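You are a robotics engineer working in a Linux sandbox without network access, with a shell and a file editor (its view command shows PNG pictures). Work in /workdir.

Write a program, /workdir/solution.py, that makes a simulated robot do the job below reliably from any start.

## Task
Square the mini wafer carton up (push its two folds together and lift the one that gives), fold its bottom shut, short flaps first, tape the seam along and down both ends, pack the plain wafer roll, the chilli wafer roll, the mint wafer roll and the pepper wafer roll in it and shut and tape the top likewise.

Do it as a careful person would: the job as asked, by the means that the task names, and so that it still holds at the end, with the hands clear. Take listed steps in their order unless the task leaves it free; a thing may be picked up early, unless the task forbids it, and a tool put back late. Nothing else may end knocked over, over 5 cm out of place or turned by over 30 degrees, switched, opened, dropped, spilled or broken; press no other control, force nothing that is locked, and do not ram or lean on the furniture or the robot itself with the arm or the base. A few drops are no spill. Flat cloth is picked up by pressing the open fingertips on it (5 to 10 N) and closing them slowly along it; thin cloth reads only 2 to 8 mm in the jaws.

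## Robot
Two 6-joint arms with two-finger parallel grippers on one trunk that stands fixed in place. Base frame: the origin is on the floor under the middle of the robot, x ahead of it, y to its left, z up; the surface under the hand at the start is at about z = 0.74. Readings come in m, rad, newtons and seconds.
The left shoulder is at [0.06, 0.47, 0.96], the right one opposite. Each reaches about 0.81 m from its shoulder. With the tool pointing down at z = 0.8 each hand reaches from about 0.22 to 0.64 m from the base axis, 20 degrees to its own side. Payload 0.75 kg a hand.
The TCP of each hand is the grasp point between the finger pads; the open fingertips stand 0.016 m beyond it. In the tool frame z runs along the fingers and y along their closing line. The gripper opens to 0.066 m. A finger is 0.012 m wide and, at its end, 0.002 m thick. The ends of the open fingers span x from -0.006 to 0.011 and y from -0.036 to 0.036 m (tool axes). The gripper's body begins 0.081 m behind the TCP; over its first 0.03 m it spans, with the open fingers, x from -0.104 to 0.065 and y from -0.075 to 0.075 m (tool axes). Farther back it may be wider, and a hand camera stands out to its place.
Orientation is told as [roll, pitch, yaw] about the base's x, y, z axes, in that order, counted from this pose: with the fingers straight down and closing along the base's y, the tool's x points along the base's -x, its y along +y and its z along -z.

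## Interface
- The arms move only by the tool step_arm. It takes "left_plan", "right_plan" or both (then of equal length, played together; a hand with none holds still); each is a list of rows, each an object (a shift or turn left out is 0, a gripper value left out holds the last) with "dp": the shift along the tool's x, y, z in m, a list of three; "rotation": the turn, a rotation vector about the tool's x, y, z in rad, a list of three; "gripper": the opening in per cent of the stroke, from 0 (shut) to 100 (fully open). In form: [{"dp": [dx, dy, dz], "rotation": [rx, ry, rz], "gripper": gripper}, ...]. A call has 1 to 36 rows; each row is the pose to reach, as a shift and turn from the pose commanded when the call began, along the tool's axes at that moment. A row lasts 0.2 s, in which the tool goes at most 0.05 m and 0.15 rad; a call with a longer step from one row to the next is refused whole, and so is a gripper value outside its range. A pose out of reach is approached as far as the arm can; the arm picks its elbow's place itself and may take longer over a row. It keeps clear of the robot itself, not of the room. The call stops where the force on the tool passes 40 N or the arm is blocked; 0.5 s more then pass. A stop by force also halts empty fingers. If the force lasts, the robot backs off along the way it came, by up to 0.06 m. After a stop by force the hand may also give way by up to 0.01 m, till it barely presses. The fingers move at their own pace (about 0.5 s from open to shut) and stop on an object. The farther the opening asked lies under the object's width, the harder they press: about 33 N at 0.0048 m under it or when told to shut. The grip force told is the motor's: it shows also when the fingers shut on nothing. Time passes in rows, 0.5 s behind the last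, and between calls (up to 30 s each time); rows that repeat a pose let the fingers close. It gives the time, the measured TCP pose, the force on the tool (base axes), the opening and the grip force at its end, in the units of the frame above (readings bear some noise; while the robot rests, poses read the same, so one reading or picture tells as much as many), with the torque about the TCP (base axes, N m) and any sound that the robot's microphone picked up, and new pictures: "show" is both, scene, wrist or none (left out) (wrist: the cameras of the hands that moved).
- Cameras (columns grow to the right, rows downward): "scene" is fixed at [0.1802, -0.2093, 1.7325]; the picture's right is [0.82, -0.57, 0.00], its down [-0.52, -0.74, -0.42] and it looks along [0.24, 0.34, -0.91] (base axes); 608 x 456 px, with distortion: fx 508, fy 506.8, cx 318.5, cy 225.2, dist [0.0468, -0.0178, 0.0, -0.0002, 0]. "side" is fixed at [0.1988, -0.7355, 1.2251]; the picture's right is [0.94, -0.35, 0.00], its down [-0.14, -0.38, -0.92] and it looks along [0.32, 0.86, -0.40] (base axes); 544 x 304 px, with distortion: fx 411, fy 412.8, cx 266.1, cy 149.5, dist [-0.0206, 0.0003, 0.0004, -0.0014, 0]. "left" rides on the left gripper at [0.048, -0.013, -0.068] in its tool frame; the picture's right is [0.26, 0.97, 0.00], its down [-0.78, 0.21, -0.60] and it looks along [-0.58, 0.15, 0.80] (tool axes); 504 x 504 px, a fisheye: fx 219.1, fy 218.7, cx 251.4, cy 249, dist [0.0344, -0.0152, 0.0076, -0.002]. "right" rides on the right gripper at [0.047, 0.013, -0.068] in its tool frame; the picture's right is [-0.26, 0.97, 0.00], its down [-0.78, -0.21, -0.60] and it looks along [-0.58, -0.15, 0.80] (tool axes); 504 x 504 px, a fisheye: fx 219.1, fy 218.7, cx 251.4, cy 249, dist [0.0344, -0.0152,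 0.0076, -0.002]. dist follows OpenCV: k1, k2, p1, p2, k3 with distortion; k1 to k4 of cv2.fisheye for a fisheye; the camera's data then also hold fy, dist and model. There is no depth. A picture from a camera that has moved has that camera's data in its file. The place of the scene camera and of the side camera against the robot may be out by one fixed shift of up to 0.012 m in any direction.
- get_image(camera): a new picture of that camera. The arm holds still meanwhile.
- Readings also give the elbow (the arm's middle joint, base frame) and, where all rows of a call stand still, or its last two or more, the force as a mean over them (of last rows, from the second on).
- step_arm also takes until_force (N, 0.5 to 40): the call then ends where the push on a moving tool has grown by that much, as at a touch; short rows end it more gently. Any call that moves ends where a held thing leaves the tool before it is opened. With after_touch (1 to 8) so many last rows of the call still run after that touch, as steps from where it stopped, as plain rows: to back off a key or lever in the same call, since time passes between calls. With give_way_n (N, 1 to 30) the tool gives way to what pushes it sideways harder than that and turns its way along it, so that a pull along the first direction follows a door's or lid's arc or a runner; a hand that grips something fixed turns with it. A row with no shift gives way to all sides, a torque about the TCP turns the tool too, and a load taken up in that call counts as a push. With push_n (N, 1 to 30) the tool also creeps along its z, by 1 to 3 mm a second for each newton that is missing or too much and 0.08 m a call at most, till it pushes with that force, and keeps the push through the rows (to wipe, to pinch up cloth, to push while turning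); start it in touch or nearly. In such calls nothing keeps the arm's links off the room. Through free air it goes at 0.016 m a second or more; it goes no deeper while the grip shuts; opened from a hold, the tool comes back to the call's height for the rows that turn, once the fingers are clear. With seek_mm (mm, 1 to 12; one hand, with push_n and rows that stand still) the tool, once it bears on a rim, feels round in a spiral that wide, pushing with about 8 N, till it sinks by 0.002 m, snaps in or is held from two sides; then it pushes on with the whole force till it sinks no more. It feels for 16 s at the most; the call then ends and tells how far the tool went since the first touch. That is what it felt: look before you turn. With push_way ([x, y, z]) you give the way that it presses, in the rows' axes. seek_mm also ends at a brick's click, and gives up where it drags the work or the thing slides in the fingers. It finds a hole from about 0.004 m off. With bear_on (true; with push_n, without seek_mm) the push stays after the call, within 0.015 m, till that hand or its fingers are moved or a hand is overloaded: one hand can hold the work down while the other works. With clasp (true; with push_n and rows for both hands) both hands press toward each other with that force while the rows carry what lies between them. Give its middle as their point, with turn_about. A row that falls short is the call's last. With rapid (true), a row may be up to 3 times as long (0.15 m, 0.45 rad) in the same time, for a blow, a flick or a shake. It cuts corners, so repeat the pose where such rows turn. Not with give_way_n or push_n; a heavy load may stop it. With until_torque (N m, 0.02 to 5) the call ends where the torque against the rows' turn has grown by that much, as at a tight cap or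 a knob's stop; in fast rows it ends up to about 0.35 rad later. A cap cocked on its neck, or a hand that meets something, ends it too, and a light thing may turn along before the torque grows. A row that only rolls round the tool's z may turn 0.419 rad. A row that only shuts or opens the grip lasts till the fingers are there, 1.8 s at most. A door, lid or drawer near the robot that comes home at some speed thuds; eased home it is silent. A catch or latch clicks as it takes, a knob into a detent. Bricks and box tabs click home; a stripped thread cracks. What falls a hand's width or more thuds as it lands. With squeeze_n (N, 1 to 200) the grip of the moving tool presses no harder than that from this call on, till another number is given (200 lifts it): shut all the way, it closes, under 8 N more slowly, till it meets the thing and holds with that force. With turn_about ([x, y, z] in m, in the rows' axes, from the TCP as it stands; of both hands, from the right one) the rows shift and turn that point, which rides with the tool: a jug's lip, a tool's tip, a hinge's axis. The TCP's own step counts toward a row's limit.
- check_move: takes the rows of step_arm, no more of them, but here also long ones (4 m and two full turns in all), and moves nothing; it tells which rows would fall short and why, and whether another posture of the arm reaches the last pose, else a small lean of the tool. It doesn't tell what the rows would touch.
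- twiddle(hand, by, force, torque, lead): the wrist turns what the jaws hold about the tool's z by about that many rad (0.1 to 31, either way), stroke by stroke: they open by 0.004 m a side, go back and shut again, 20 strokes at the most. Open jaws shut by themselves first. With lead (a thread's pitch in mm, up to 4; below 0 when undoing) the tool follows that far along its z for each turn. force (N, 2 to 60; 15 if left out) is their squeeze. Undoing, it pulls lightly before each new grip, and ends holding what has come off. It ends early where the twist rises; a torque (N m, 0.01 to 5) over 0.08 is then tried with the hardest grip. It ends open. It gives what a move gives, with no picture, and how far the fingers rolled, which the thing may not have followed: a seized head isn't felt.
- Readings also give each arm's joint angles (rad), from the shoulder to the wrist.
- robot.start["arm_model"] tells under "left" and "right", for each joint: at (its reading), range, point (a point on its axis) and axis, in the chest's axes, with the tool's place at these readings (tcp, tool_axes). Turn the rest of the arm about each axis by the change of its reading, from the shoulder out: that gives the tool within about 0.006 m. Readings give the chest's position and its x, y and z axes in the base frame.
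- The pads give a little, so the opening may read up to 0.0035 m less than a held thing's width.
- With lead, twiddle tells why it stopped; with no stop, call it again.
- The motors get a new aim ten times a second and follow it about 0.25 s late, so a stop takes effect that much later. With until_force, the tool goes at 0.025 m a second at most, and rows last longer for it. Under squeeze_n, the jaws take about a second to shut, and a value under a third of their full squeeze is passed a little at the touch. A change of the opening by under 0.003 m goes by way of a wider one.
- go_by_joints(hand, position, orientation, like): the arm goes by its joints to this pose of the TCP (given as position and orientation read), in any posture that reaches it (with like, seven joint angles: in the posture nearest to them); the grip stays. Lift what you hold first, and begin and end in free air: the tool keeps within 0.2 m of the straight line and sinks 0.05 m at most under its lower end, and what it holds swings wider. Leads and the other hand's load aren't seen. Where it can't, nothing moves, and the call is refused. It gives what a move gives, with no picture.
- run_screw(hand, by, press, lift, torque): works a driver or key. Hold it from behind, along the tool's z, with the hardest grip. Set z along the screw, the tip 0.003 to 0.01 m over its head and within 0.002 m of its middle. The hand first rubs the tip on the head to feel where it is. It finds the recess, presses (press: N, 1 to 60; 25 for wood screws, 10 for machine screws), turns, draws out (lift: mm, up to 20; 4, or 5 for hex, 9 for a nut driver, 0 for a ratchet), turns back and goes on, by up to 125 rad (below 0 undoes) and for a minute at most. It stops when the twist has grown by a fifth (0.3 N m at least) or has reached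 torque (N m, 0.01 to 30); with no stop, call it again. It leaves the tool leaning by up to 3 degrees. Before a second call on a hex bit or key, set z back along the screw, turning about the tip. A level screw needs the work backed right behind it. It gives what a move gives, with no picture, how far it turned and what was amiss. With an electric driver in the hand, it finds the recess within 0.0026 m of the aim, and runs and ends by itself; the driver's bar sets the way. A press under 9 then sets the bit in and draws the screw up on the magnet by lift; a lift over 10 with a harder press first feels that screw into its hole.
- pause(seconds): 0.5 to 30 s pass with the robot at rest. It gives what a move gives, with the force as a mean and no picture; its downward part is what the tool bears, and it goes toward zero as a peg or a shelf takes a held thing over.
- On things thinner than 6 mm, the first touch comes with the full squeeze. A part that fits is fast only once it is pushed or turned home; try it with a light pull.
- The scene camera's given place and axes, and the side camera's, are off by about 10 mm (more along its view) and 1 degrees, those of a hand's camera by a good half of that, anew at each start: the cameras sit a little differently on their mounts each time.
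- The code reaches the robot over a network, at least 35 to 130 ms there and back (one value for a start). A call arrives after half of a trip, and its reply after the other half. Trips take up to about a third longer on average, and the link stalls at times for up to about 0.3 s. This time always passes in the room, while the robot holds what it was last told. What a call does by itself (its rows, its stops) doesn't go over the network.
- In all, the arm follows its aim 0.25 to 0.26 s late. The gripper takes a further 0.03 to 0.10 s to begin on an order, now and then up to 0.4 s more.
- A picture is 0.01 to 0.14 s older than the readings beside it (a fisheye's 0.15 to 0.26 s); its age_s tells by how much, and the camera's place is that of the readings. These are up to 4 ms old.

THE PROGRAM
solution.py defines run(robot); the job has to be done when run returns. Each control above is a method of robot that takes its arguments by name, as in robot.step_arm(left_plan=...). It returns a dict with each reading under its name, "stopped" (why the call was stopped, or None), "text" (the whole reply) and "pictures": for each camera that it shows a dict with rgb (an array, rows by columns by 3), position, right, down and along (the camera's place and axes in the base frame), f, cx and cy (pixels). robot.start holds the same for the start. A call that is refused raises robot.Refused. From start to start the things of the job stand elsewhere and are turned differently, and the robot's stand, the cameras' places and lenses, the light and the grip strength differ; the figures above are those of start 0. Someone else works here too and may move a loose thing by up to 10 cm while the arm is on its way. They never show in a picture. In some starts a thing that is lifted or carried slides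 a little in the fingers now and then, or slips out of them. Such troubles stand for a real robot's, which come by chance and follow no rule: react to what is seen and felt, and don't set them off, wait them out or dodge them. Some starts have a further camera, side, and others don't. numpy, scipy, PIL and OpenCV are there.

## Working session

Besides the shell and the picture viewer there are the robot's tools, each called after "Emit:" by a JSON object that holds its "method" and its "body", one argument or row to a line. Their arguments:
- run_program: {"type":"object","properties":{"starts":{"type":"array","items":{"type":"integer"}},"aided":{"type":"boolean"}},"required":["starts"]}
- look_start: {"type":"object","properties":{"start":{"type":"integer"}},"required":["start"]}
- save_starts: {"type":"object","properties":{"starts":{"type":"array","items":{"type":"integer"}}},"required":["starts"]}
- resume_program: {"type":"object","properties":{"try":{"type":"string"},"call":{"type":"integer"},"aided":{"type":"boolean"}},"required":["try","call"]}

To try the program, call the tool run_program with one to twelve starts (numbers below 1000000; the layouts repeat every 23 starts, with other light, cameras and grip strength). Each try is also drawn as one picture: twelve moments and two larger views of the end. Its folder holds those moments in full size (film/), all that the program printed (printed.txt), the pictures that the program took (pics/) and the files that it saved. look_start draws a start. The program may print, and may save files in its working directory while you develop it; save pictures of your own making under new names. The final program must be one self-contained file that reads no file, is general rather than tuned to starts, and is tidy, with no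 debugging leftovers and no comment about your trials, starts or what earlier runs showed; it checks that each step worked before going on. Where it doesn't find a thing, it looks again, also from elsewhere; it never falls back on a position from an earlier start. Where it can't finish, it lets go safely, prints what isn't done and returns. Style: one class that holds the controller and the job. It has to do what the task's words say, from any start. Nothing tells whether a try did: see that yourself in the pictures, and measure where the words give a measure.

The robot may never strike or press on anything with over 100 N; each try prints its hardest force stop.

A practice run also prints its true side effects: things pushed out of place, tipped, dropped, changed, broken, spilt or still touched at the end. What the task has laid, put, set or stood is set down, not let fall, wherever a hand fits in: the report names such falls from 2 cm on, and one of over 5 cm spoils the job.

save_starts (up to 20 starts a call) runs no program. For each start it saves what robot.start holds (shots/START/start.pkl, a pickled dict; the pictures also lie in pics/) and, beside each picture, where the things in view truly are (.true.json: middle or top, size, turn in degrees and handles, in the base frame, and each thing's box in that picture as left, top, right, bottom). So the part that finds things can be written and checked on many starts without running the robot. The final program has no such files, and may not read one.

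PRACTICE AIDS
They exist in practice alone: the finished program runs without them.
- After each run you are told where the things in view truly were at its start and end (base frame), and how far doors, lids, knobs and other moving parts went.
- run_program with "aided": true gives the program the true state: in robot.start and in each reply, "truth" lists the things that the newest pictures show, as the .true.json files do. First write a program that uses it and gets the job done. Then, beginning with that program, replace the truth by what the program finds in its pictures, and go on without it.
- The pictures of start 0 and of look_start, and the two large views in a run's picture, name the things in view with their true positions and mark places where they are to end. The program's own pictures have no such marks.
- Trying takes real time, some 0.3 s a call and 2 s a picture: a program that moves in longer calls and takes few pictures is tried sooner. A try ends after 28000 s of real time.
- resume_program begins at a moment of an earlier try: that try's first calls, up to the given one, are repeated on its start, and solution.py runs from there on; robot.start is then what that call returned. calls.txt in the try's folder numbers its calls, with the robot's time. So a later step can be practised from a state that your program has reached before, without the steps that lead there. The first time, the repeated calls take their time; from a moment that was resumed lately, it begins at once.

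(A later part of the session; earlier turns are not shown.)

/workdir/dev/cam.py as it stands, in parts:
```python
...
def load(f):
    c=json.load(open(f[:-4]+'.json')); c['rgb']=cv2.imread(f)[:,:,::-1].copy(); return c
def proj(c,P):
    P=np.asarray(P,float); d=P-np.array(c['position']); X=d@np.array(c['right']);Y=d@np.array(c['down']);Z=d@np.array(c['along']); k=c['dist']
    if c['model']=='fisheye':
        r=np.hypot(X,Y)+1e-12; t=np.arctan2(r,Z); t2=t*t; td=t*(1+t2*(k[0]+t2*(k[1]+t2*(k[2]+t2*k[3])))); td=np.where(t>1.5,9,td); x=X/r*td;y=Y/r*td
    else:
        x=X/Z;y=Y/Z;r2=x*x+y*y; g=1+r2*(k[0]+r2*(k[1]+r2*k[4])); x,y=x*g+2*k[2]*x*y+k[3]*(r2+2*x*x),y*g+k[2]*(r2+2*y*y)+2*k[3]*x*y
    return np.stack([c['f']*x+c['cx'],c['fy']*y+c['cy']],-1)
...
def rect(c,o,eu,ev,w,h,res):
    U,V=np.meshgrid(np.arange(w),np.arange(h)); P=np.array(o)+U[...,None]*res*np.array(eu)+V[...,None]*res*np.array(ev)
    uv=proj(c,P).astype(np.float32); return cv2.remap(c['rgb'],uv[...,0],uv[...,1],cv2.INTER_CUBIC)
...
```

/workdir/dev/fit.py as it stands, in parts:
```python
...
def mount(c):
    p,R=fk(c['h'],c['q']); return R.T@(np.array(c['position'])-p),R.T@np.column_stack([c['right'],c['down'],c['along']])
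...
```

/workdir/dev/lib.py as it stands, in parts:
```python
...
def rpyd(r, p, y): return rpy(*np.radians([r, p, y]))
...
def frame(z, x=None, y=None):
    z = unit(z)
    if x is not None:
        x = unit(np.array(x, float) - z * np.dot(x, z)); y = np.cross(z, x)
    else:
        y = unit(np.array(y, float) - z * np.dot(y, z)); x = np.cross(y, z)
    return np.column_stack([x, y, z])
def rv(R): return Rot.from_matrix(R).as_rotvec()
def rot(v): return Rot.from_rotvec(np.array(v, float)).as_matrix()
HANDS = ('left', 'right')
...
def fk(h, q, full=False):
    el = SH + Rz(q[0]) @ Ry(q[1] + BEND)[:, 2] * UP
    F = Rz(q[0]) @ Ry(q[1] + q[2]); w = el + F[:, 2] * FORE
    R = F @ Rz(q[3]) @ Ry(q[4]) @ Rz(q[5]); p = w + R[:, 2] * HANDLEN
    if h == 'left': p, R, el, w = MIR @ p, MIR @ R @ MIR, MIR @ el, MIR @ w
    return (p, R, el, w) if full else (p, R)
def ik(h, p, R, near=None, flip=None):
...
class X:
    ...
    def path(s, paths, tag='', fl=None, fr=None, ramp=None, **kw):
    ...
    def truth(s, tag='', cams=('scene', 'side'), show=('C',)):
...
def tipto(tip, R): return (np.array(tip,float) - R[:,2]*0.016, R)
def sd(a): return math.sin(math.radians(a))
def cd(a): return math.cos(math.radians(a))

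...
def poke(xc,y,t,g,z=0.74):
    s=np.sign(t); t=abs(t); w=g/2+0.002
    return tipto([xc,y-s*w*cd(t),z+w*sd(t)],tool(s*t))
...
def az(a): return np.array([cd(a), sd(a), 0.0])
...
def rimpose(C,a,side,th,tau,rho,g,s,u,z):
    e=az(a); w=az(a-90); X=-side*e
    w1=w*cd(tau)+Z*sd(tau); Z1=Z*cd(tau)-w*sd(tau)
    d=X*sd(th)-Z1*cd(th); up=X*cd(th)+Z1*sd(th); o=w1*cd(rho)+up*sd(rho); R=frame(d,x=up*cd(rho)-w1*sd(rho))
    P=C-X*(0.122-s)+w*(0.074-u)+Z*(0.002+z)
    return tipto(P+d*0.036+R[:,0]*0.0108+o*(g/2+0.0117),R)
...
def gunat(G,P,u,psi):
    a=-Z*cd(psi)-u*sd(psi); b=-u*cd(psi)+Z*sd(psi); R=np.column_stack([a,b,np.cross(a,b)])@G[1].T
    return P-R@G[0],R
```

View /tmp/a.png

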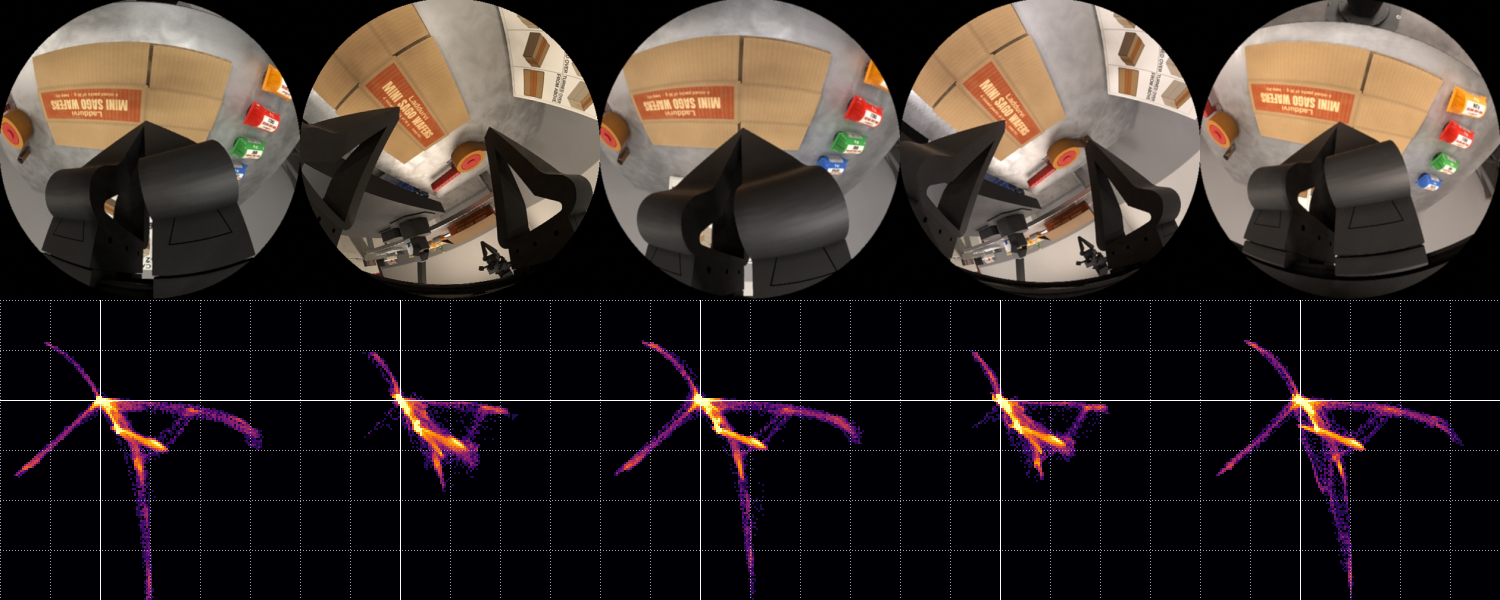

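```bash
cd /workdir && cat > /tmp/t.py <<'E'
import sys; sys.path.insert(0,'/workdir/dev')
from lib import *
D={'left':np.array([14,2,7,-54,24,-26])/1e3,'right':np.array([-4,1,-7,16,23,-43])/1e3}
def show(n,h,P):
    p,R=P[:2]; q=ik(h,p,R); p2,R2=fk(h,q+D[h]); print(n,h,'tip shift',np.round((p2+R2[:,2]*0.016-p-R[:,2]*0.016)*1000,1),'rot',np.round(np.degrees(rv(R2@R.T)),1),'tool',np.round(np.degrees(rv(R.T@R2)),1),'q',np.round(q,2))
C=np.array([0.366,-0.063,0.889])
show('poke','left',poke(0.365,0.15,-24,0.003)); show('poke','right',poke(0.365,-0.23,25,0.017))
show('short','left',rimpose(C+[0.01,0.008,0.005],91,1,54,0,0,0,0,0.115,0))
show('k2','right',rimpose(C,91,-1,54,8,12,0.066,0,0.053,0)); show('k5','right',rimpose(C,91,-1,54,39,35,0.03,0,0.053,0))
show('grasp','right',([0.33,-0.402,0.764],rpyd(0,0,184)))
u=az(142); Cb=np.array([0.378,-0.0835,0.8965]); show('seam','left',tipto(Cb+u*0.04,frame(-u*sd(35)-Z*cd(35),x=-Z)))
G=(np.array([0.1354,0.0276,0.1509]),np.array([[0.6268,-0.0018,0.7792],[-0.0028,-1,0],[0.7791,-0.0022,-0.6268]]))
for s,z,psi in ((-0.14,-0.04,-10),(0,0.015,0),(0.12,0.015,25),(0.139,-0.05,63)):
    P=gunat(G,Cb+u*s+Z*z,u,psi); show(f'gun{psi}','right',P)
T={}
for r in ('024','061'):
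  for l in open(f'/workdir/runs/{r}_start15/truth.jsonl'):
    e=json.loads(l); T.update(e['T'])
    if r=='024' or e['n']==164: break
  print(r)
  for k,t in T.items():
    if k.startswith('C'): print('  ',k,t.get('centre'),t.get('pivot'),t.get('now'),t.get('yaw'))
  T={}
E
python /tmp/t.py; cat runs/019_start15/printed.txt runs/020_start15/printed.txt runs/022_start15/printed.txt | sed 's/ bottom f.*| C/ C/' | cut -c1-210
```

```text
poke left tip shift [-12.5   3.   -4.5] rot [ 1.7  0.  -5.2] tool [-1.7  2.1  4.8] q [ 0.64  0.55  1.97  0.78  0.48 -0.04]
poke right tip shift [-0.3  3.1  2.4] rot [ 1.1 -0.1  1.7] tool [-1.1  0.6 -1.6] q [ 0.43  0.46  2.16  0.92  0.5  -0.39]
short left tip shift [-15.6   0.3  -6.5] rot [ 1.4 -1.6 -4.8] tool [-2.9 -1.4  4.2] q [0.75 0.38 1.94 1.5  0.62 1.12]
k2 right tip shift [0.4 2.3 5.4] rot [ 1.3 -1.4  1.5] tool [-0.1  1.5 -2. ] q [0.4  0.37 1.94 1.33 0.83 0.71]
k5 right tip shift [3.2 2.4 6.6] rot [ 0.9 -2.2  0.8] tool [-1.7  0.3 -1.8] q [ 0.52  0.23  2.27  2.09  0.65 -0.77]
grasp right tip shift [-1.9  0.1  0.7] rot [0.2 1.  1.4] tool [ 0.3 -1.  -1.4] q [ 0.25  0.29  2.38  0.    0.47 -2.96]
seam left tip shift [-1.4  4.1 -2.6] rot [ 3.5 -2.7 -2.6] tool [-2.1 -0.   4.6] q [ 1.18  0.56  1.38 -0.45  0.7   0.78]
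gun-10 right tip shift [-3.   0.7  2. ] rot [-0.  -0.4  2.3] tool [-1.2  0.2 -2. ] q [ 0.35  0.34  1.29  0.55  1.04 -0.67]
gun0 right tip shift [-2.6 -1.2 -0.3] rot [-1.   0.1  1.9] tool [-0.8  0.8 -1.8] q [ 0.8   0.1   1.42  0.08  0.95 -0.13]
gun25 right tip shift [ 0.  -4.  -1.5] rot [-2.1  0.4  0.8] tool [-0.1  1.4 -1.8] q [ 1.45  0.32  1.18 -0.69  1.25  0.48]
gun63 right tip shift [ 1.6 -5.1 -1. ] rot [-2.6  0.6 -0.7] tool [-0.2  1.7 -2.1] q [ 1.75  0.98  0.73 -1.2   1.62  0.48]
024
   C [0.294, -0.041, 0.854] None None -88.0
   C inside None None None -88.0
   C back bottom flap [0.44, -0.073, 0.932] [0.44, -0.073, 0.895] -1.3 None
   C right bottom flap [0.371, -0.179, 0.928] [0.371, -0.179, 0.891] -0.0 None
   C left bottom flap [0.363, 0.064, 0.928] [0.363, 0.064, 0.891] 0.0 None
   C back wall [0.44, -0.073, 0.854] [0.443, -0.193, 0.854] 105.2 None
   C front bottom flap [0.295, -0.041, 0.932] [0.294, -0.041, 0.895] 0.2 None
   C left wall [0.363, 0.064, 0.854] [0.433, 0.046, 0.854] 74.8 None
   C right wall [0.372, -0.179, 0.854] [0.301, -0.161, 0.854] 74.8 None
   C back top flap [0.44, -0.073, 0.776] [0.44, -0.073, 0.813] 0.0 None
   C left top flap [0.363, 0.064, 0.78] [0.363, 0.064, 0.817] 0.0 None
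   C right top flap [0.371, -0.179, 0.78] [0.371, -0.179, 0.817] -0.0 None
061
   C [0.32, -0.029, 0.854] None None -93.0
   C inside None None None -93.0
   C left wall [0.401, 0.088, 0.854] [0.473, 0.082, 0.854] 89.5 None
   C right wall [0.387, -0.155, 0.854] [0.315, -0.149, 0.854] 89.5 None
   C left bottom flap [0.398, 0.051, 0.891] [0.401, 0.088, 0.891] 89.9 None
   C right bottom flap [0.389, -0.119, 0.891] [0.387, -0.155, 0.891] 89.9 None
   C left top flap [0.401, 0.088, 0.78] [0.401, 0.088, 0.817] 0.4 None
   C back bottom flap [0.431, -0.036, 0.894] [0.468, -0.038, 0.895] 90.2 None
   C front bottom flap [0.357, -0.031, 0.895] [0.32, -0.029, 0.895] 90.1 None
   C back wall [0.468, -0.038, 0.854] [0.46, -0.158, 0.854] 90.5 None
   C back top flap [0.467, -0.038, 0.776] [0.468, -0.038, 0.813] 1.3 None
   C front top flap [0.32, -0.029, 0.776] [0.32, -0.029, 0.813] -0.3 None
#4 down |l 364,181,758 e=-1,-0,5 eR=-0,0,-1 F=-8,10,15 g=3.7/1 |r 365,-266,760 e=0,2,4 eR=0,-0,0 F=-6,-1,11 g=16.8/0
#5 in |l 368,165,758 e=3,5,3 eR=-0,-0,0 F=-7,16,16 g=2.8/0 |r 368,-250,759 e=3,-3,1 eR=-0,-0,-1 F=-5,-7,6 g=16.4/0
#6  walls r/b/l ?/178/2 C [0.365, 0.033, 0.742] yaw -90.0 tilt 0
#9 F10 |l 369,163,758 e=4,4,3 eR=-0,-0,0 F=-5,23,10 g=0.4/0 |r 370,-248,759 e=5,-2,1 eR=-0,-1,-1 F=-4,-17,5 g=14.1/0
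#10  walls r/b/l 2/178/2 C [0.365, 0.033, 0.742] yaw -90.0 tilt 0
#11 F18 |l 369,162,758 e=4,3,3 eR=0,0,1 F=-5,29,8 g=0.0/0 |r 370,-248,759 e=5,-2,1 eR=-0,-1,-0 F=-3,-27,6 g=12.3/0
#12  walls r/b/l 2/178/2 C [0.366, 0.033, 0.742] yaw -90.0 tilt 0
#13 F25 STOP=stopped in row 6 (left hand): the force on the tool passed its limit at 40 N (the readings |l 370,162,758 e=5,3,3 eR=0,-0,0 F=-4,38,9 g=0.0/0 |r 373,-251,760 e=8,-4,2 eR=-0,-1,-1 F=-4,-34,5 g=16.4/
#14  walls r/b/l 2.3/177.7/2.3 C [0.367, 0.032, 0.742] yaw -89.0 tilt 0
#15 lift |r 374,-249,775 e=2,0,4 eR=0,-0,-0 F=-1,-6,-3 g=16.2/0
#16  walls r/b/l 2.3/177.7/2.3 C [0.368, 0.033, 0.747] yaw -89.0 tilt 2
#17 lift |r 378,-247,788 e=5,-0,5 eR=0,-1,0 F=1,-6,-3 g=16.0/0
#18  walls r/b/l 2.3/177.7/2.3 C [0.369, 0.034, 0.751] yaw -89.0 tilt 4
#13 lift |r 369,-248,767 e=4,-2,-1 eR=-0,-0,-0 F=0,-27,-2 g=12.0/0
#14  walls r/b/l ?/174.9/5.1 C [0.365, 0.032, 0.742] yaw -90.0 tilt 0
#15 lift |r 370,-247,778 e=5,-3,0 eR=0,-0,-0 F=-1,-26,-0 g=12.2/0
#16  walls r/b/l ?/170.6/9.5 C [0.366, 0.032, 0.742] yaw -90.0 tilt 0
#17 lift |r 371,-245,791 e=6,-1,3 eR=0,-0,-1 F=-1,-24,1 g=13.0/0
#18  walls r/b/l ?/165.1/14.9 C [0.366, 0.031, 0.742] yaw -90.0 tilt 0
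#19 50 |l 365,154,759 e=0,-6,2 eR=-0,-0,-0 F=1,8,-2 g=0.1/17 |r 366,-192,874 e=1,5,9 eR=1,-1,-0 F=0,-6,3 g=16.8/0
#20 shift STOP=stopped in row 12 (left hand): the force on the tool passed its limit at 40 N (the reading |l 428,81,760 e=-37,9,6 eR=15,-0,-1 F=2,-0,0 g=0.1/0 |r 463,-267,874 e=-2,21,8 eR=1,-0,0 F=-1,-2,0 g=16.
#21 88 |r 470,-216,898 e=5,-11,-1 eR=-1,-1,-1 F=-2,-20,0 g=13.9/0
#22 press |r 466,-216,893 e=1,-11,-6 eR=-2,1,0 F=-4,-18,16 g=15.4/0
#23 away |l 467,200,871 e=2,-2,8 eR=-1,-1,-0 F=5,-2,-3 g=0.1/0
#24 135 |r 461,-98,857 e=-4,-0,-5 eR=-1,0,0 F=-3,-6,7 g=17.3/0
#25 85 |r 466,-216,904 e=1,4,7 eR=1,-1,0 F=4,1,-2 g=17.3/0
#26 off |r 463,-276,964 e=-2,4,7 eR=0,-1,0 F=1,0,-2 g=17.3/0
#28  walls r/b/l 74.6/105.4/74.6 C [0.45, -0.047, 0.742] yaw -86.0 tilt 0
#30 pre |r 303,-93,901 e=1,3,4 eR=0,-0,-0 F=1,0,2 g=46.6/0
#32 in |r 383,-85,892 e=2,5,7 eR=1,-1,-0 F=-2,-3,2 g=46.6/0
#33 pinch |r 383,-84,892 e=2,6,7 eR=1,-1,0 F=-1,-3,2 g=2.6/22
#34  walls r/b/l 74.5/105.5/74.5 C [0.444, -0.048, 0.746] yaw -86.0 tilt 3
#35 up |r 383,-87,958 e=1,3,3 eR=0,-0,-0 F=-1,-0,-4 g=2.4/22
#36 turn |r 453,-28,990 e=-1,2,7 eR=1,-2,0 F=-4,-4,-2 g=2.4/22
#37  walls r/b/l 75/105/75 C [0.326, 0.002, 0.894] yaw -87.0 tilt 77
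```

```bash
cd /workdir && for r in 024 032 038 045; do echo == $r; cat runs/${r}_start15/printed.txt | sed 's/ top f[^|]*| C/ C/; s/ eR=[^ ]*//g; s/walls r.b.l//; s/bottom f.b.l.r/fblr/' | cut -c1-170; done; grep -l "resum" runs/032_start15/* | head -2; head -3 runs/032_start15/calls.txt; for r in 025 026 027 028 029 030 031; do echo $r $(head -1 runs/${r}_start15/printed.txt | cut -c1-20); done
```

```text
== 024
#40 set |r 440,-71,919 e=-0,-1,-3 F=6,6,4 g=2.6/22
#44   74.8/105.2/74.8 fblr 0.2/-1.3/0/-0 C [0.294, -0.041, 0.854] yaw -88.0 tilt 90
[ 0.367 -0.057  0.854] -88.0
#46 pre |l 368,103,943 e=1,1,1 F=-2,3,-1 g=0.1/0 |r 367,-217,941 e=-0,-1,-1 F=1,-1,2 g=0.1/17
#47 45 |l 371,48,940 e=4,4,1 F=-3,8,3 g=0.1/0 |r 369,-162,939 e=2,-4,0 F=-3,-7,2 g=0.1/17
#48   84.7/95.3/84.7 fblr -1/-1.5/39.6/43.3 C [0.296, -0.059, 0.854] yaw -89.0 tilt 90
#49 90 |l 370,25,911 e=3,-1,6 F=-1,5,6 g=0.1/0 |r 368,-141,908 e=1,-2,3 F=1,-1,4 g=0.1/18
#50   87.3/92.7/87.3 fblr -1.5/-1.5/87.6/81.7 C [0.295, -0.066, 0.854] yaw -89.0 tilt 90
#51 115 |l 369,25,895 e=2,-2,11 F=-0,1,10 g=0.1/0 |r 368,-140,887 e=1,1,4 F=1,0,4 g=0.1/17
#52   87.3/92.7/87.3 fblr -1.5/-1.5/107/101.2 C [0.294, -0.066, 0.854] yaw -89.0 tilt 90
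#54 off |l 366,78,1002 e=-1,0,-2 F=-0,0,-3 g=0.1/0 |r 368,-191,1002 e=1,0,-2 F=0,-0,-2 g=0.1/18
#56   87/93/87 fblr -1.4/-1.4/56.4/52.2 C [0.291, -0.055, 0.854] yaw -89.0 tilt 90
== 032
#62 short |l 344,42,897 e=-1,-2,4 F=1,-0,20 g=0.2/1 |r 430,-156,904 e=1,-0,3 F=3,-1,19 g=63.7/0
#63   87.3/92.7/87.4 fblr -1.4/-1.4/107.2/98.2 C [0.292, -0.061, 0.854] yaw -89.0 tilt 90
#64 k5 |r 396,-155,908 e=1,-1,1 F=4,4,14 g=28.4/2
#66   87.3/92.7/87.3 fblr -1.4/55.1/107.5/91.7 C [0.291, -0.061, 0.854] yaw -89.0 tilt 90
#68 back |r 433,-157,904 e=4,-1,3 F=3,0,15 g=63.5/0
#69   87.4/92.6/87.4 fblr -1.4/28.8/107.6/98.5 C [0.289, -0.062, 0.854] yaw -89.0 tilt 90
#70 off |r 429,-196,969 e=-1,0,-2 F=-0,0,-2 g=65.7/0
#71   87.5/92.5/87.5 fblr -1.4/28.5/107.7/88 C [0.289, -0.061, 0.854] yaw -89.0 tilt 90
#74 A50 |r 410,-103,949 e=6,-2,4 F=7,2,2 g=0.0/17
#75   92.7/87.3/92.7 fblr -1.4/29.8/107.7/79.5 C [0.277, -0.061, 0.854] yaw -95.0 tilt 90
#76 A90 |r 396,-108,907 e=8,-8,-2 F=9,-1,20 g=0.0/17
#78   92.6/87.4/92.6 fblr -1.4/28.2/107.8/79 C [0.249, -0.044, 0.854] yaw -109.0 tilt 90
#79 off |l 345,84,962 e=1,1,-1 F=2,-3,-2 g=0.1/0
#80   92.3/87.7/92.3 fblr -1.4/26.1/87.9/78.8 C [0.243, -0.04, 0.854] yaw -109.0 tilt 90
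== 038
#68 preB |l 267,-43,964 e=-2,3,1 F=1,-1,2 g=0.0/0
#69 B40 |l 319,-48,959 e=-9,-4,3 F=-8,6,3 g=0.0/0
#70   92.5/87.5/92.5 fblr 26.8/59.2/88.9/91.1 C [0.302, -0.063, 0.855] yaw -95.0 tilt 90
#71 B90 |l 335,-49,922 e=-13,-5,10 F=-8,0,22 g=0.0/0
#72   92.5/87.5/92.5 fblr 72/59.2/88.9/90.6 C [0.304, -0.062, 0.854] yaw -95.0 tilt 90
#74 off |r 413,-212,958 e=-2,-1,-2 F=4,1,-1 g=62.0/0
#75   92.1/87.9/92.1 fblr 90.3/31.2/90/90 C [0.305, -0.061, 0.854] yaw -95.0 tilt 90
#78 preA |r 424,-104,963 e=0,-1,1 F=1,-0,2 g=0.0/17
#79 A90 |r 384,-107,906 e=1,-3,-3 F=3,-3,9 g=0.0/17
#81   92/88/92 fblr 90.3/90.3/90/90 C [0.305, -0.061, 0.854] yaw -95.0 tilt 90
#83 off |l 348,-42,1001 e=-1,2,-2 F=-0,-0,-1 g=0.0/0 |r 381,-103,997 e=-1,1,-1 F=-0,0,-3 g=0.0/17
#85   89.9/90.1/89.9 fblr 52.2/52.2/87/87 C [0.313, -0.056, 0.854] yaw -96.0 tilt 90
== 045
#91   89.9/90.1/89.9 fblr 52/51.9/87/87 C [0.329, -0.158, 0.854] yaw -36.0 tilt 90
[ 0.3726 -0.0982  0.889 ] 144.0
#94 grip |r 331,-403,766 e=1,-1,2 F=0,0,3 g=22.0/22
#97 hang |r 542,-221,1156 e=-0,1,2 F=-5,-2,-7 g=22.0/22
   roller s,l,z [-181.   10.   57.] psi 0 lat -0 twist 0.2 M [0.02, 0.1, 0.03]
(array([0.1354, 0.0276, 0.1509]), array([[ 0.6268, -0.0018,  0.7792],
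       [-0.0028, -1.    ,  0.    ],
       [ 0.7791, -0.0022, -0.6268]]))
#102 hold |l 332,-68,914 e=-1,2,3 F=-3,2,27 g=64.6/0
#104   89.9/90.1/89.9 fblr 90.3/84.8/90/90 C [0.327, -0.155, 0.854] yaw -38.0 tilt 90
runs/032_start15/solution.py
1 1.4 s go_by_joints
2 3.9 s go_by_joints
3 5.5 s step_arm
025 #58 over |r 441,-81,
026 #54 walls r/b/l 87.
027 #63 walls r/b/l 87.
028 [0.38 0.22 1. ] [ 0
029 #46 walls r/b/l 74.
030 #61 pre |l 435,42,95
031 #62 short |l 426,31,
```

```bash
cd /workdir && for r in 033 034 035 036 037; do echo == $r; cat runs/${r}_start15/printed.txt | sed 's/ top f[^|]*| C/ C/; s/ eR=[^ ]*//g; s/walls r.b.l//; s/bottom f.b.l.r/fblr/' | cut -c1-150 | head -16; done
```

```text
== 033
[ 0.3959 -0.1541  0.9069] [ 0.3893 -0.1599  0.9063]
#67 open |r 369,-155,922 e=5,-2,2 F=0,-2,5 g=65.9/1
#69   92.5/87.5/92.5 fblr -1.4/34.5/107.9/97.6 C [0.274, -0.06, 0.854] yaw -96.0 tilt 90
#70 flat |r 370,-156,915 e=7,-3,8 F=3,-2,18 g=65.9/0
#72   92.5/87.5/92.5 fblr -1.4/44.9/107.9/97.4 C [0.273, -0.06, 0.854] yaw -96.0 tilt 90
#73 off |l 346,95,972 e=1,1,-1 F=3,-2,-1 g=0.0/0
#74   90.5/89.5/90.5 fblr -1.3/26.2/84.7/83.9 C [0.267, -0.046, 0.854] yaw -100.0 tilt 90
== 034
#76   87.4/92.6/87.4 fblr -1.4/27.5/79/88.1 C [0.29, -0.061, 0.854] yaw -89.0 tilt 90
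#77 pre |l 267,-44,955 e=-1,0,0 F=1,0,3 g=0.1/0 |r 446,-74,955 e=1,-1,-3 F=4,3,-0 g=0.0/17
#78 sq |l 290,-45,958 e=-8,-1,-1 F=-8,8,0 g=0.1/0 |r 420,-82,954 e=12,-8,6 F=10,-1,4 g=0.0/17
#79   87.5/92.5/87.5 fblr 2.7/28.4/79.4/88 C [0.299, -0.05, 0.854] yaw -102.0 tilt 90
#80 sq |l 300,-48,959 e=-20,-5,4 F=-17,14,5 g=0.1/0 |r 420,-89,955 e=25,-15,19 F=20,-6,8 g=0.0/17
#81   88/92/87.9 fblr 6.5/29/80.2/87.5 C [0.303, -0.052, 0.854] yaw -105.0 tilt 90
#82 sq |l 314,-54,958 e=-25,-10,21 F=-23,19,16 g=0.1/0 |r 425,-94,954 e=39,-19,33 F=21,-9,22 g=0.0/18
#83   88.3/91.6/88.3 fblr 11.2/31.8/81.7/87 C [0.311, -0.054, 0.854] yaw -107.0 tilt 90
#84 flat |l 327,-55,932 e=-22,-12,20 F=-15,0,24 g=0.1/0 |r 393,-82,906 e=10,-8,-1 F=8,-1,10 g=0.0/17
#86   87.6/92.4/87.6 fblr 13/84.6/89.1/89.5 C [0.327, -0.055, 0.851] yaw -107.0 tilt 90
#88 off |l 349,-42,998 e=0,1,-3 F=0,1,-3 g=0.1/0 |r 383,-75,997 e=0,-0,-1 F=0,0,-2 g=0.0/18
#90   87.5/92.5/87.5 fblr 0.8/48.2/84.6/88.6 C [0.359, -0.049, 0.854] yaw -116.0 tilt 90
== 035
#69   87.3/92.7/87.3 fblr -1.4/56.5/85.7/91.6 C [0.29, -0.062, 0.854] yaw -89.0 tilt 90
#70 take |l 409,-20,938 e=1,3,-2 F=3,-0,6 g=0.0/0
#71   87.3/92.7/87.3 fblr -1.4/57.4/85.8/91.5 C [0.289, -0.062, 0.854] yaw -89.0 tilt 90
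#72 out |r 370,-212,936 e=-1,-1,-2 F=3,1,-2 g=35.8/0
#73   87.3/92.7/87.3 fblr -1.4/30.5/80.1/88.2 C [0.256, -0.087, 0.854] yaw -89.0 tilt 90
#74 flat |l 400,-18,905 e=0,5,-7 F=3,3,18 g=0.0/0
#75   87.3/92.7/87.3 fblr -1.3/29.4/79.6/88.2 C [0.243, -0.093, 0.854] yaw -84.0 tilt 90
#78 preB |r 277,-90,984 e=21,-4,25 F=12,-7,18 g=8.0/22
#79 B40 |r 316,-84,959 e=3,2,6 F=-2,-3,6 g=3.1/22
#80   92/88/92 fblr -1.3/1.9/63.8/62.3 C [0.175, 0.031, 0.853] yaw -90.0 tilt 87
#81 B90 |r 332,-78,930 e=-4,7,22 F=-6,-2,25 g=3.1/22
#83   90/90/90 fblr -1.3/5.9/63.9/62.3 C [0.182, 0.032, 0.854] yaw -87.0 tilt 90
#85 off |l 400,-23,1001 e=-0,0,-2 F=-1,-0,-3 g=0.0/0 |r 334,-85,994 e=-1,-0,-4 F=-1,1,-4 g=2.7/22
#87   86.5/93.5/86.5 fblr -1.3/-1.6/63.8/62.2 C [0.183, 0.031, 0.912] yaw -87.0 tilt 87
== 036
#62 short |l 303,43,896 e=-2,0,-1 F=-1,2,16 g=65.9/0 |r 433,-162,894 e=1,-1,0 F=3,-3,20 g=65.1/0
#63   87.3/92.7/87.3 fblr -1.4/-1.4/96.1/92.4 C [0.291, -0.06, 0.854] yaw -89.0 tilt 90
#66 45 |l 326,42,922 e=-5,-1,5 F=-9,7,19 g=37.6/5 |r 413,-167,915 e=5,-5,1 F=9,2,10 g=34.9/3
#67   89.8/90.2/89.8 fblr 20.1/18/81.8/80.8 C [0.289, -0.061, 0.854] yaw -92.0 tilt 90
#68 72 STOP=stopped in row 9 (right hand): the arm was blocked; the commanded pose is now the measured |l 343,43,923 e=-5,-1,13 F=1,3,5 g=17.4/15 |r 4
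#70   89.9/90.1/89.9 fblr 21.1/21/81.6/81.7 C [0.302, -0.05, 0.854] yaw -104.0 tilt 90
#72 back |l 315,41,931 e=-2,-2,11 F=4,-2,-1 g=59.5/0 |r 423,-159,925 e=2,2,8 F=-3,-1,3 g=59.3/0
#73   89.9/90.1/89.9 fblr 11/12.5/78.5/78.4 C [0.298, -0.045, 0.854] yaw -105.0 tilt 90
#74 off |l 313,102,960 e=-3,-1,9 F=3,-3,-1 g=59.5/0 |r 422,-219,953 e=0,3,7 F=3,2,-1 g=60.0/0
#76   89.8/90.2/89.8 fblr 10.4/11.2/74.9/76.1 C [0.293, -0.043, 0.854] yaw -101.0 tilt 90
== 037
#62 short |l 304,42,892 e=-1,-1,-0 F=0,-2,16 g=65.8/0 |r 433,-161,889 e=0,1,1 F=5,0,20 g=65.0/0
#63   87.4/92.6/87.4 fblr -1.4/-1.4/109.4/105.1 C [0.292, -0.061, 0.854] yaw -89.0 tilt 90
#64 20 |l 313,41,907 e=-5,-3,4 F=-6,-0,15 g=43.0/0 |r 419,-160,902 e=-2,1,3 F=6,6,10 g=44.6/0
#65   87.2/92.8/87.2 fblr 4.4/8/104.9/104.7 C [0.29, -0.06, 0.854] yaw -88.0 tilt 90
#66 35 |l 321,40,913 e=-7,-3,6 F=-8,1,16 g=28.6/1 |r 413,-163,906 e=2,-1,3 F=8,5,10 g=28.6/0
#67   89.1/90.9/89.1 fblr 24.8/24.2/94.3/89.3 C [0.29, -0.06, 0.854] yaw -91.0 tilt 90
#68 72 |l 340,41,916 e=-7,-3,6 F=-6,1,21 g=6.0/0 |r 397,-167,906 e=7,-5,-0 F=10,4,16 g=7.6/7
#70   90.1/89.9/90.1 fblr 56.2/56.6/87.5/87.5 C [0.292, -0.057, 0.854] yaw -95.0 tilt 90
#72 back |l 314,43,922 e=-4,-0,5 F=1,-1,12 g=53.3/0 |r 425,-169,915 e=5,-7,2 F=0,-5,11 g=52.6/0
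#73   91.2/88.8/91.2 fblr 30.1/30.8/88.5/86.5 C [0.294, -0.055, 0.854] yaw -98.0 tilt 90
#74 off |l 316,104,956 e=-1,1,-1 F=4,-3,-1 g=55.3/0 |r 421,-220,951 e=0,1,-2 F=4,2,-2 g=54.6/0
#76   89.9/90.1/89.9 fblr 30.1/30/84.3/84.3 C [0.295, -0.058, 0.854] yaw -97.0 tilt 90
```

```bash
cd /workdir && cat > /tmp/g.py <<'E'
import sys,pickle; sys.path.insert(0,'/workdir/dev')
from cam import *; from lib import *; from fit import mount
from scipy.optimize import least_squares
V,obs,X,P,H,g=pickle.load(open('runs/063_start15/ba.pkl','rb')); O=np.array([0.4,0,0.75])
M={h:[np.mean([mount(c)[k] for c in V if c['h']==h],0) for k in (0,1)] for h in HANDS}
def pose(c,t):
    a=t[:12] if c['h']=='left' else t[12:24]; tp,R=fk(c['h'],c['q']+a[:6]); m=M[c['h']]; return tp+R@(m[0]+a[6:9]),R@rot(a[9:12])@m[1]
res=lambda t: np.r_[np.ravel([np.r_[(O+t[-4:-1]+(1+t[-1])*rot(t[-7:-4])@(p-O)-pose(c,t)[0])*1000,rv(rot(t[-7:-4])@A@pose(c,t)[1].T)*250] for c,(p,A) in zip(V,P)]),t[:24]*20]
t=least_squares(res,np.zeros(31)).x; print(np.round(t[:24]*1000).reshape(4,6))
W=O+t[-4:-1]+(1+t[-1])*(X-O)@rot(t[-7:-4]).T; k=(abs(W[:,0]-0.365)<0.035)&(abs(W[:,1]+0.112)<0.1); print('label z',np.median(W[k,2]),'mean xy',np.median(W[k,:2],0))
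k=(W[:,0]>0.66)&(W[:,2]>0.76); A=np.linalg.lstsq(np.c_[W[k,1:]-[0,0.74],np.ones(k.sum())],W[k,0],rcond=None)[0]; print('leaflet x=',A,np.degrees(np.arctan2(1,A[1])))
for c,(p,A) in zip(V,P):
    A=rot(t[-7:-4])@A; c.update(position=O+t[-4:-1]+(1+t[-1])*rot(t[-7:-4])@(p-O),right=A[:,0],down=A[:,1],along=A[:,2])
pickle.dump(V,open('runs/063_start15/true.pkl','wb'))
G=np.array([0.42,-0.37,0.78]); S=[]
for c in V:
    uv=proj(c,G+np.array([[0,0,0],[0.1,0,0],[-0.13,-0.04,0]])).astype(int)
    if ((uv>5)&(uv<499)).all() and all(c['rgb'][v,u].max()>80 for u,v in uv): S.append((np.linalg.norm(c['position']-G),c))
S.sort(key=lambda s:s[0]); a=az(10); b=az(100); Hh=np.array([0.295,-0.409,0]); ims=[]
for (d,c),z in zip(S[:4],(0.798,0.78,0.798,0.769)):
    print(np.round(c['position'],2)); im=rect(c,Hh-a*0.08+b*0.12+Z*z,a,-b,720,400,0.0005)[:,:,::-1].copy(); im=(255*(im/255.)**0.7).astype(np.uint8)
    im[::40,::4]=(255,255,0); im[::4,::40]=(255,255,0); im[240]=255; im[:,160]=255; cv2.putText(im,f'z={z}',(5,20),0,0.6,(0,255,255),2); ims.append(im)
cv2.imwrite('/tmp/a.png',np.vstack([np.hstack(ims[:2]),np.hstack(ims[2:])]))
E
python /tmp/g.py
```

```text
[[ 14.  -1.  -2. -54.  24. -13.]
 [ -4.   7.   0.  -6. -13.  13.]
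 [ -3.  -1.  -6.  16.  23. -22.]
 [ -1.   1.  -3.  11.  -2. -22.]]
label z 0.7533597839275719 mean xy [ 0.3617 -0.1093]
leaflet x= [0.0019 0.5721 0.6414] 60.225371957439066
[ 0.32 -0.06  1.01]
[ 0.2  -0.02  0.97]Traceback (most recent call last):
  File "/tmp/g.py", line 23, in <module>
    cv2.imwrite('/tmp/a.png',np.vstack([np.hstack(ims[:2]),np.hstack(ims[2:])]))
                                                           ~~~~~~~~~^^^^^^^^^
    return _nx.concatenate(arrs, 1, dtype=dtype, casting=casting)
           ~~~~~~~~~~~~~~~^^^^^^^^^^^^^^^^^^^^^^^^^^^^^^^^^^^^^^^
ValueError: need at least one array to concatenate
```

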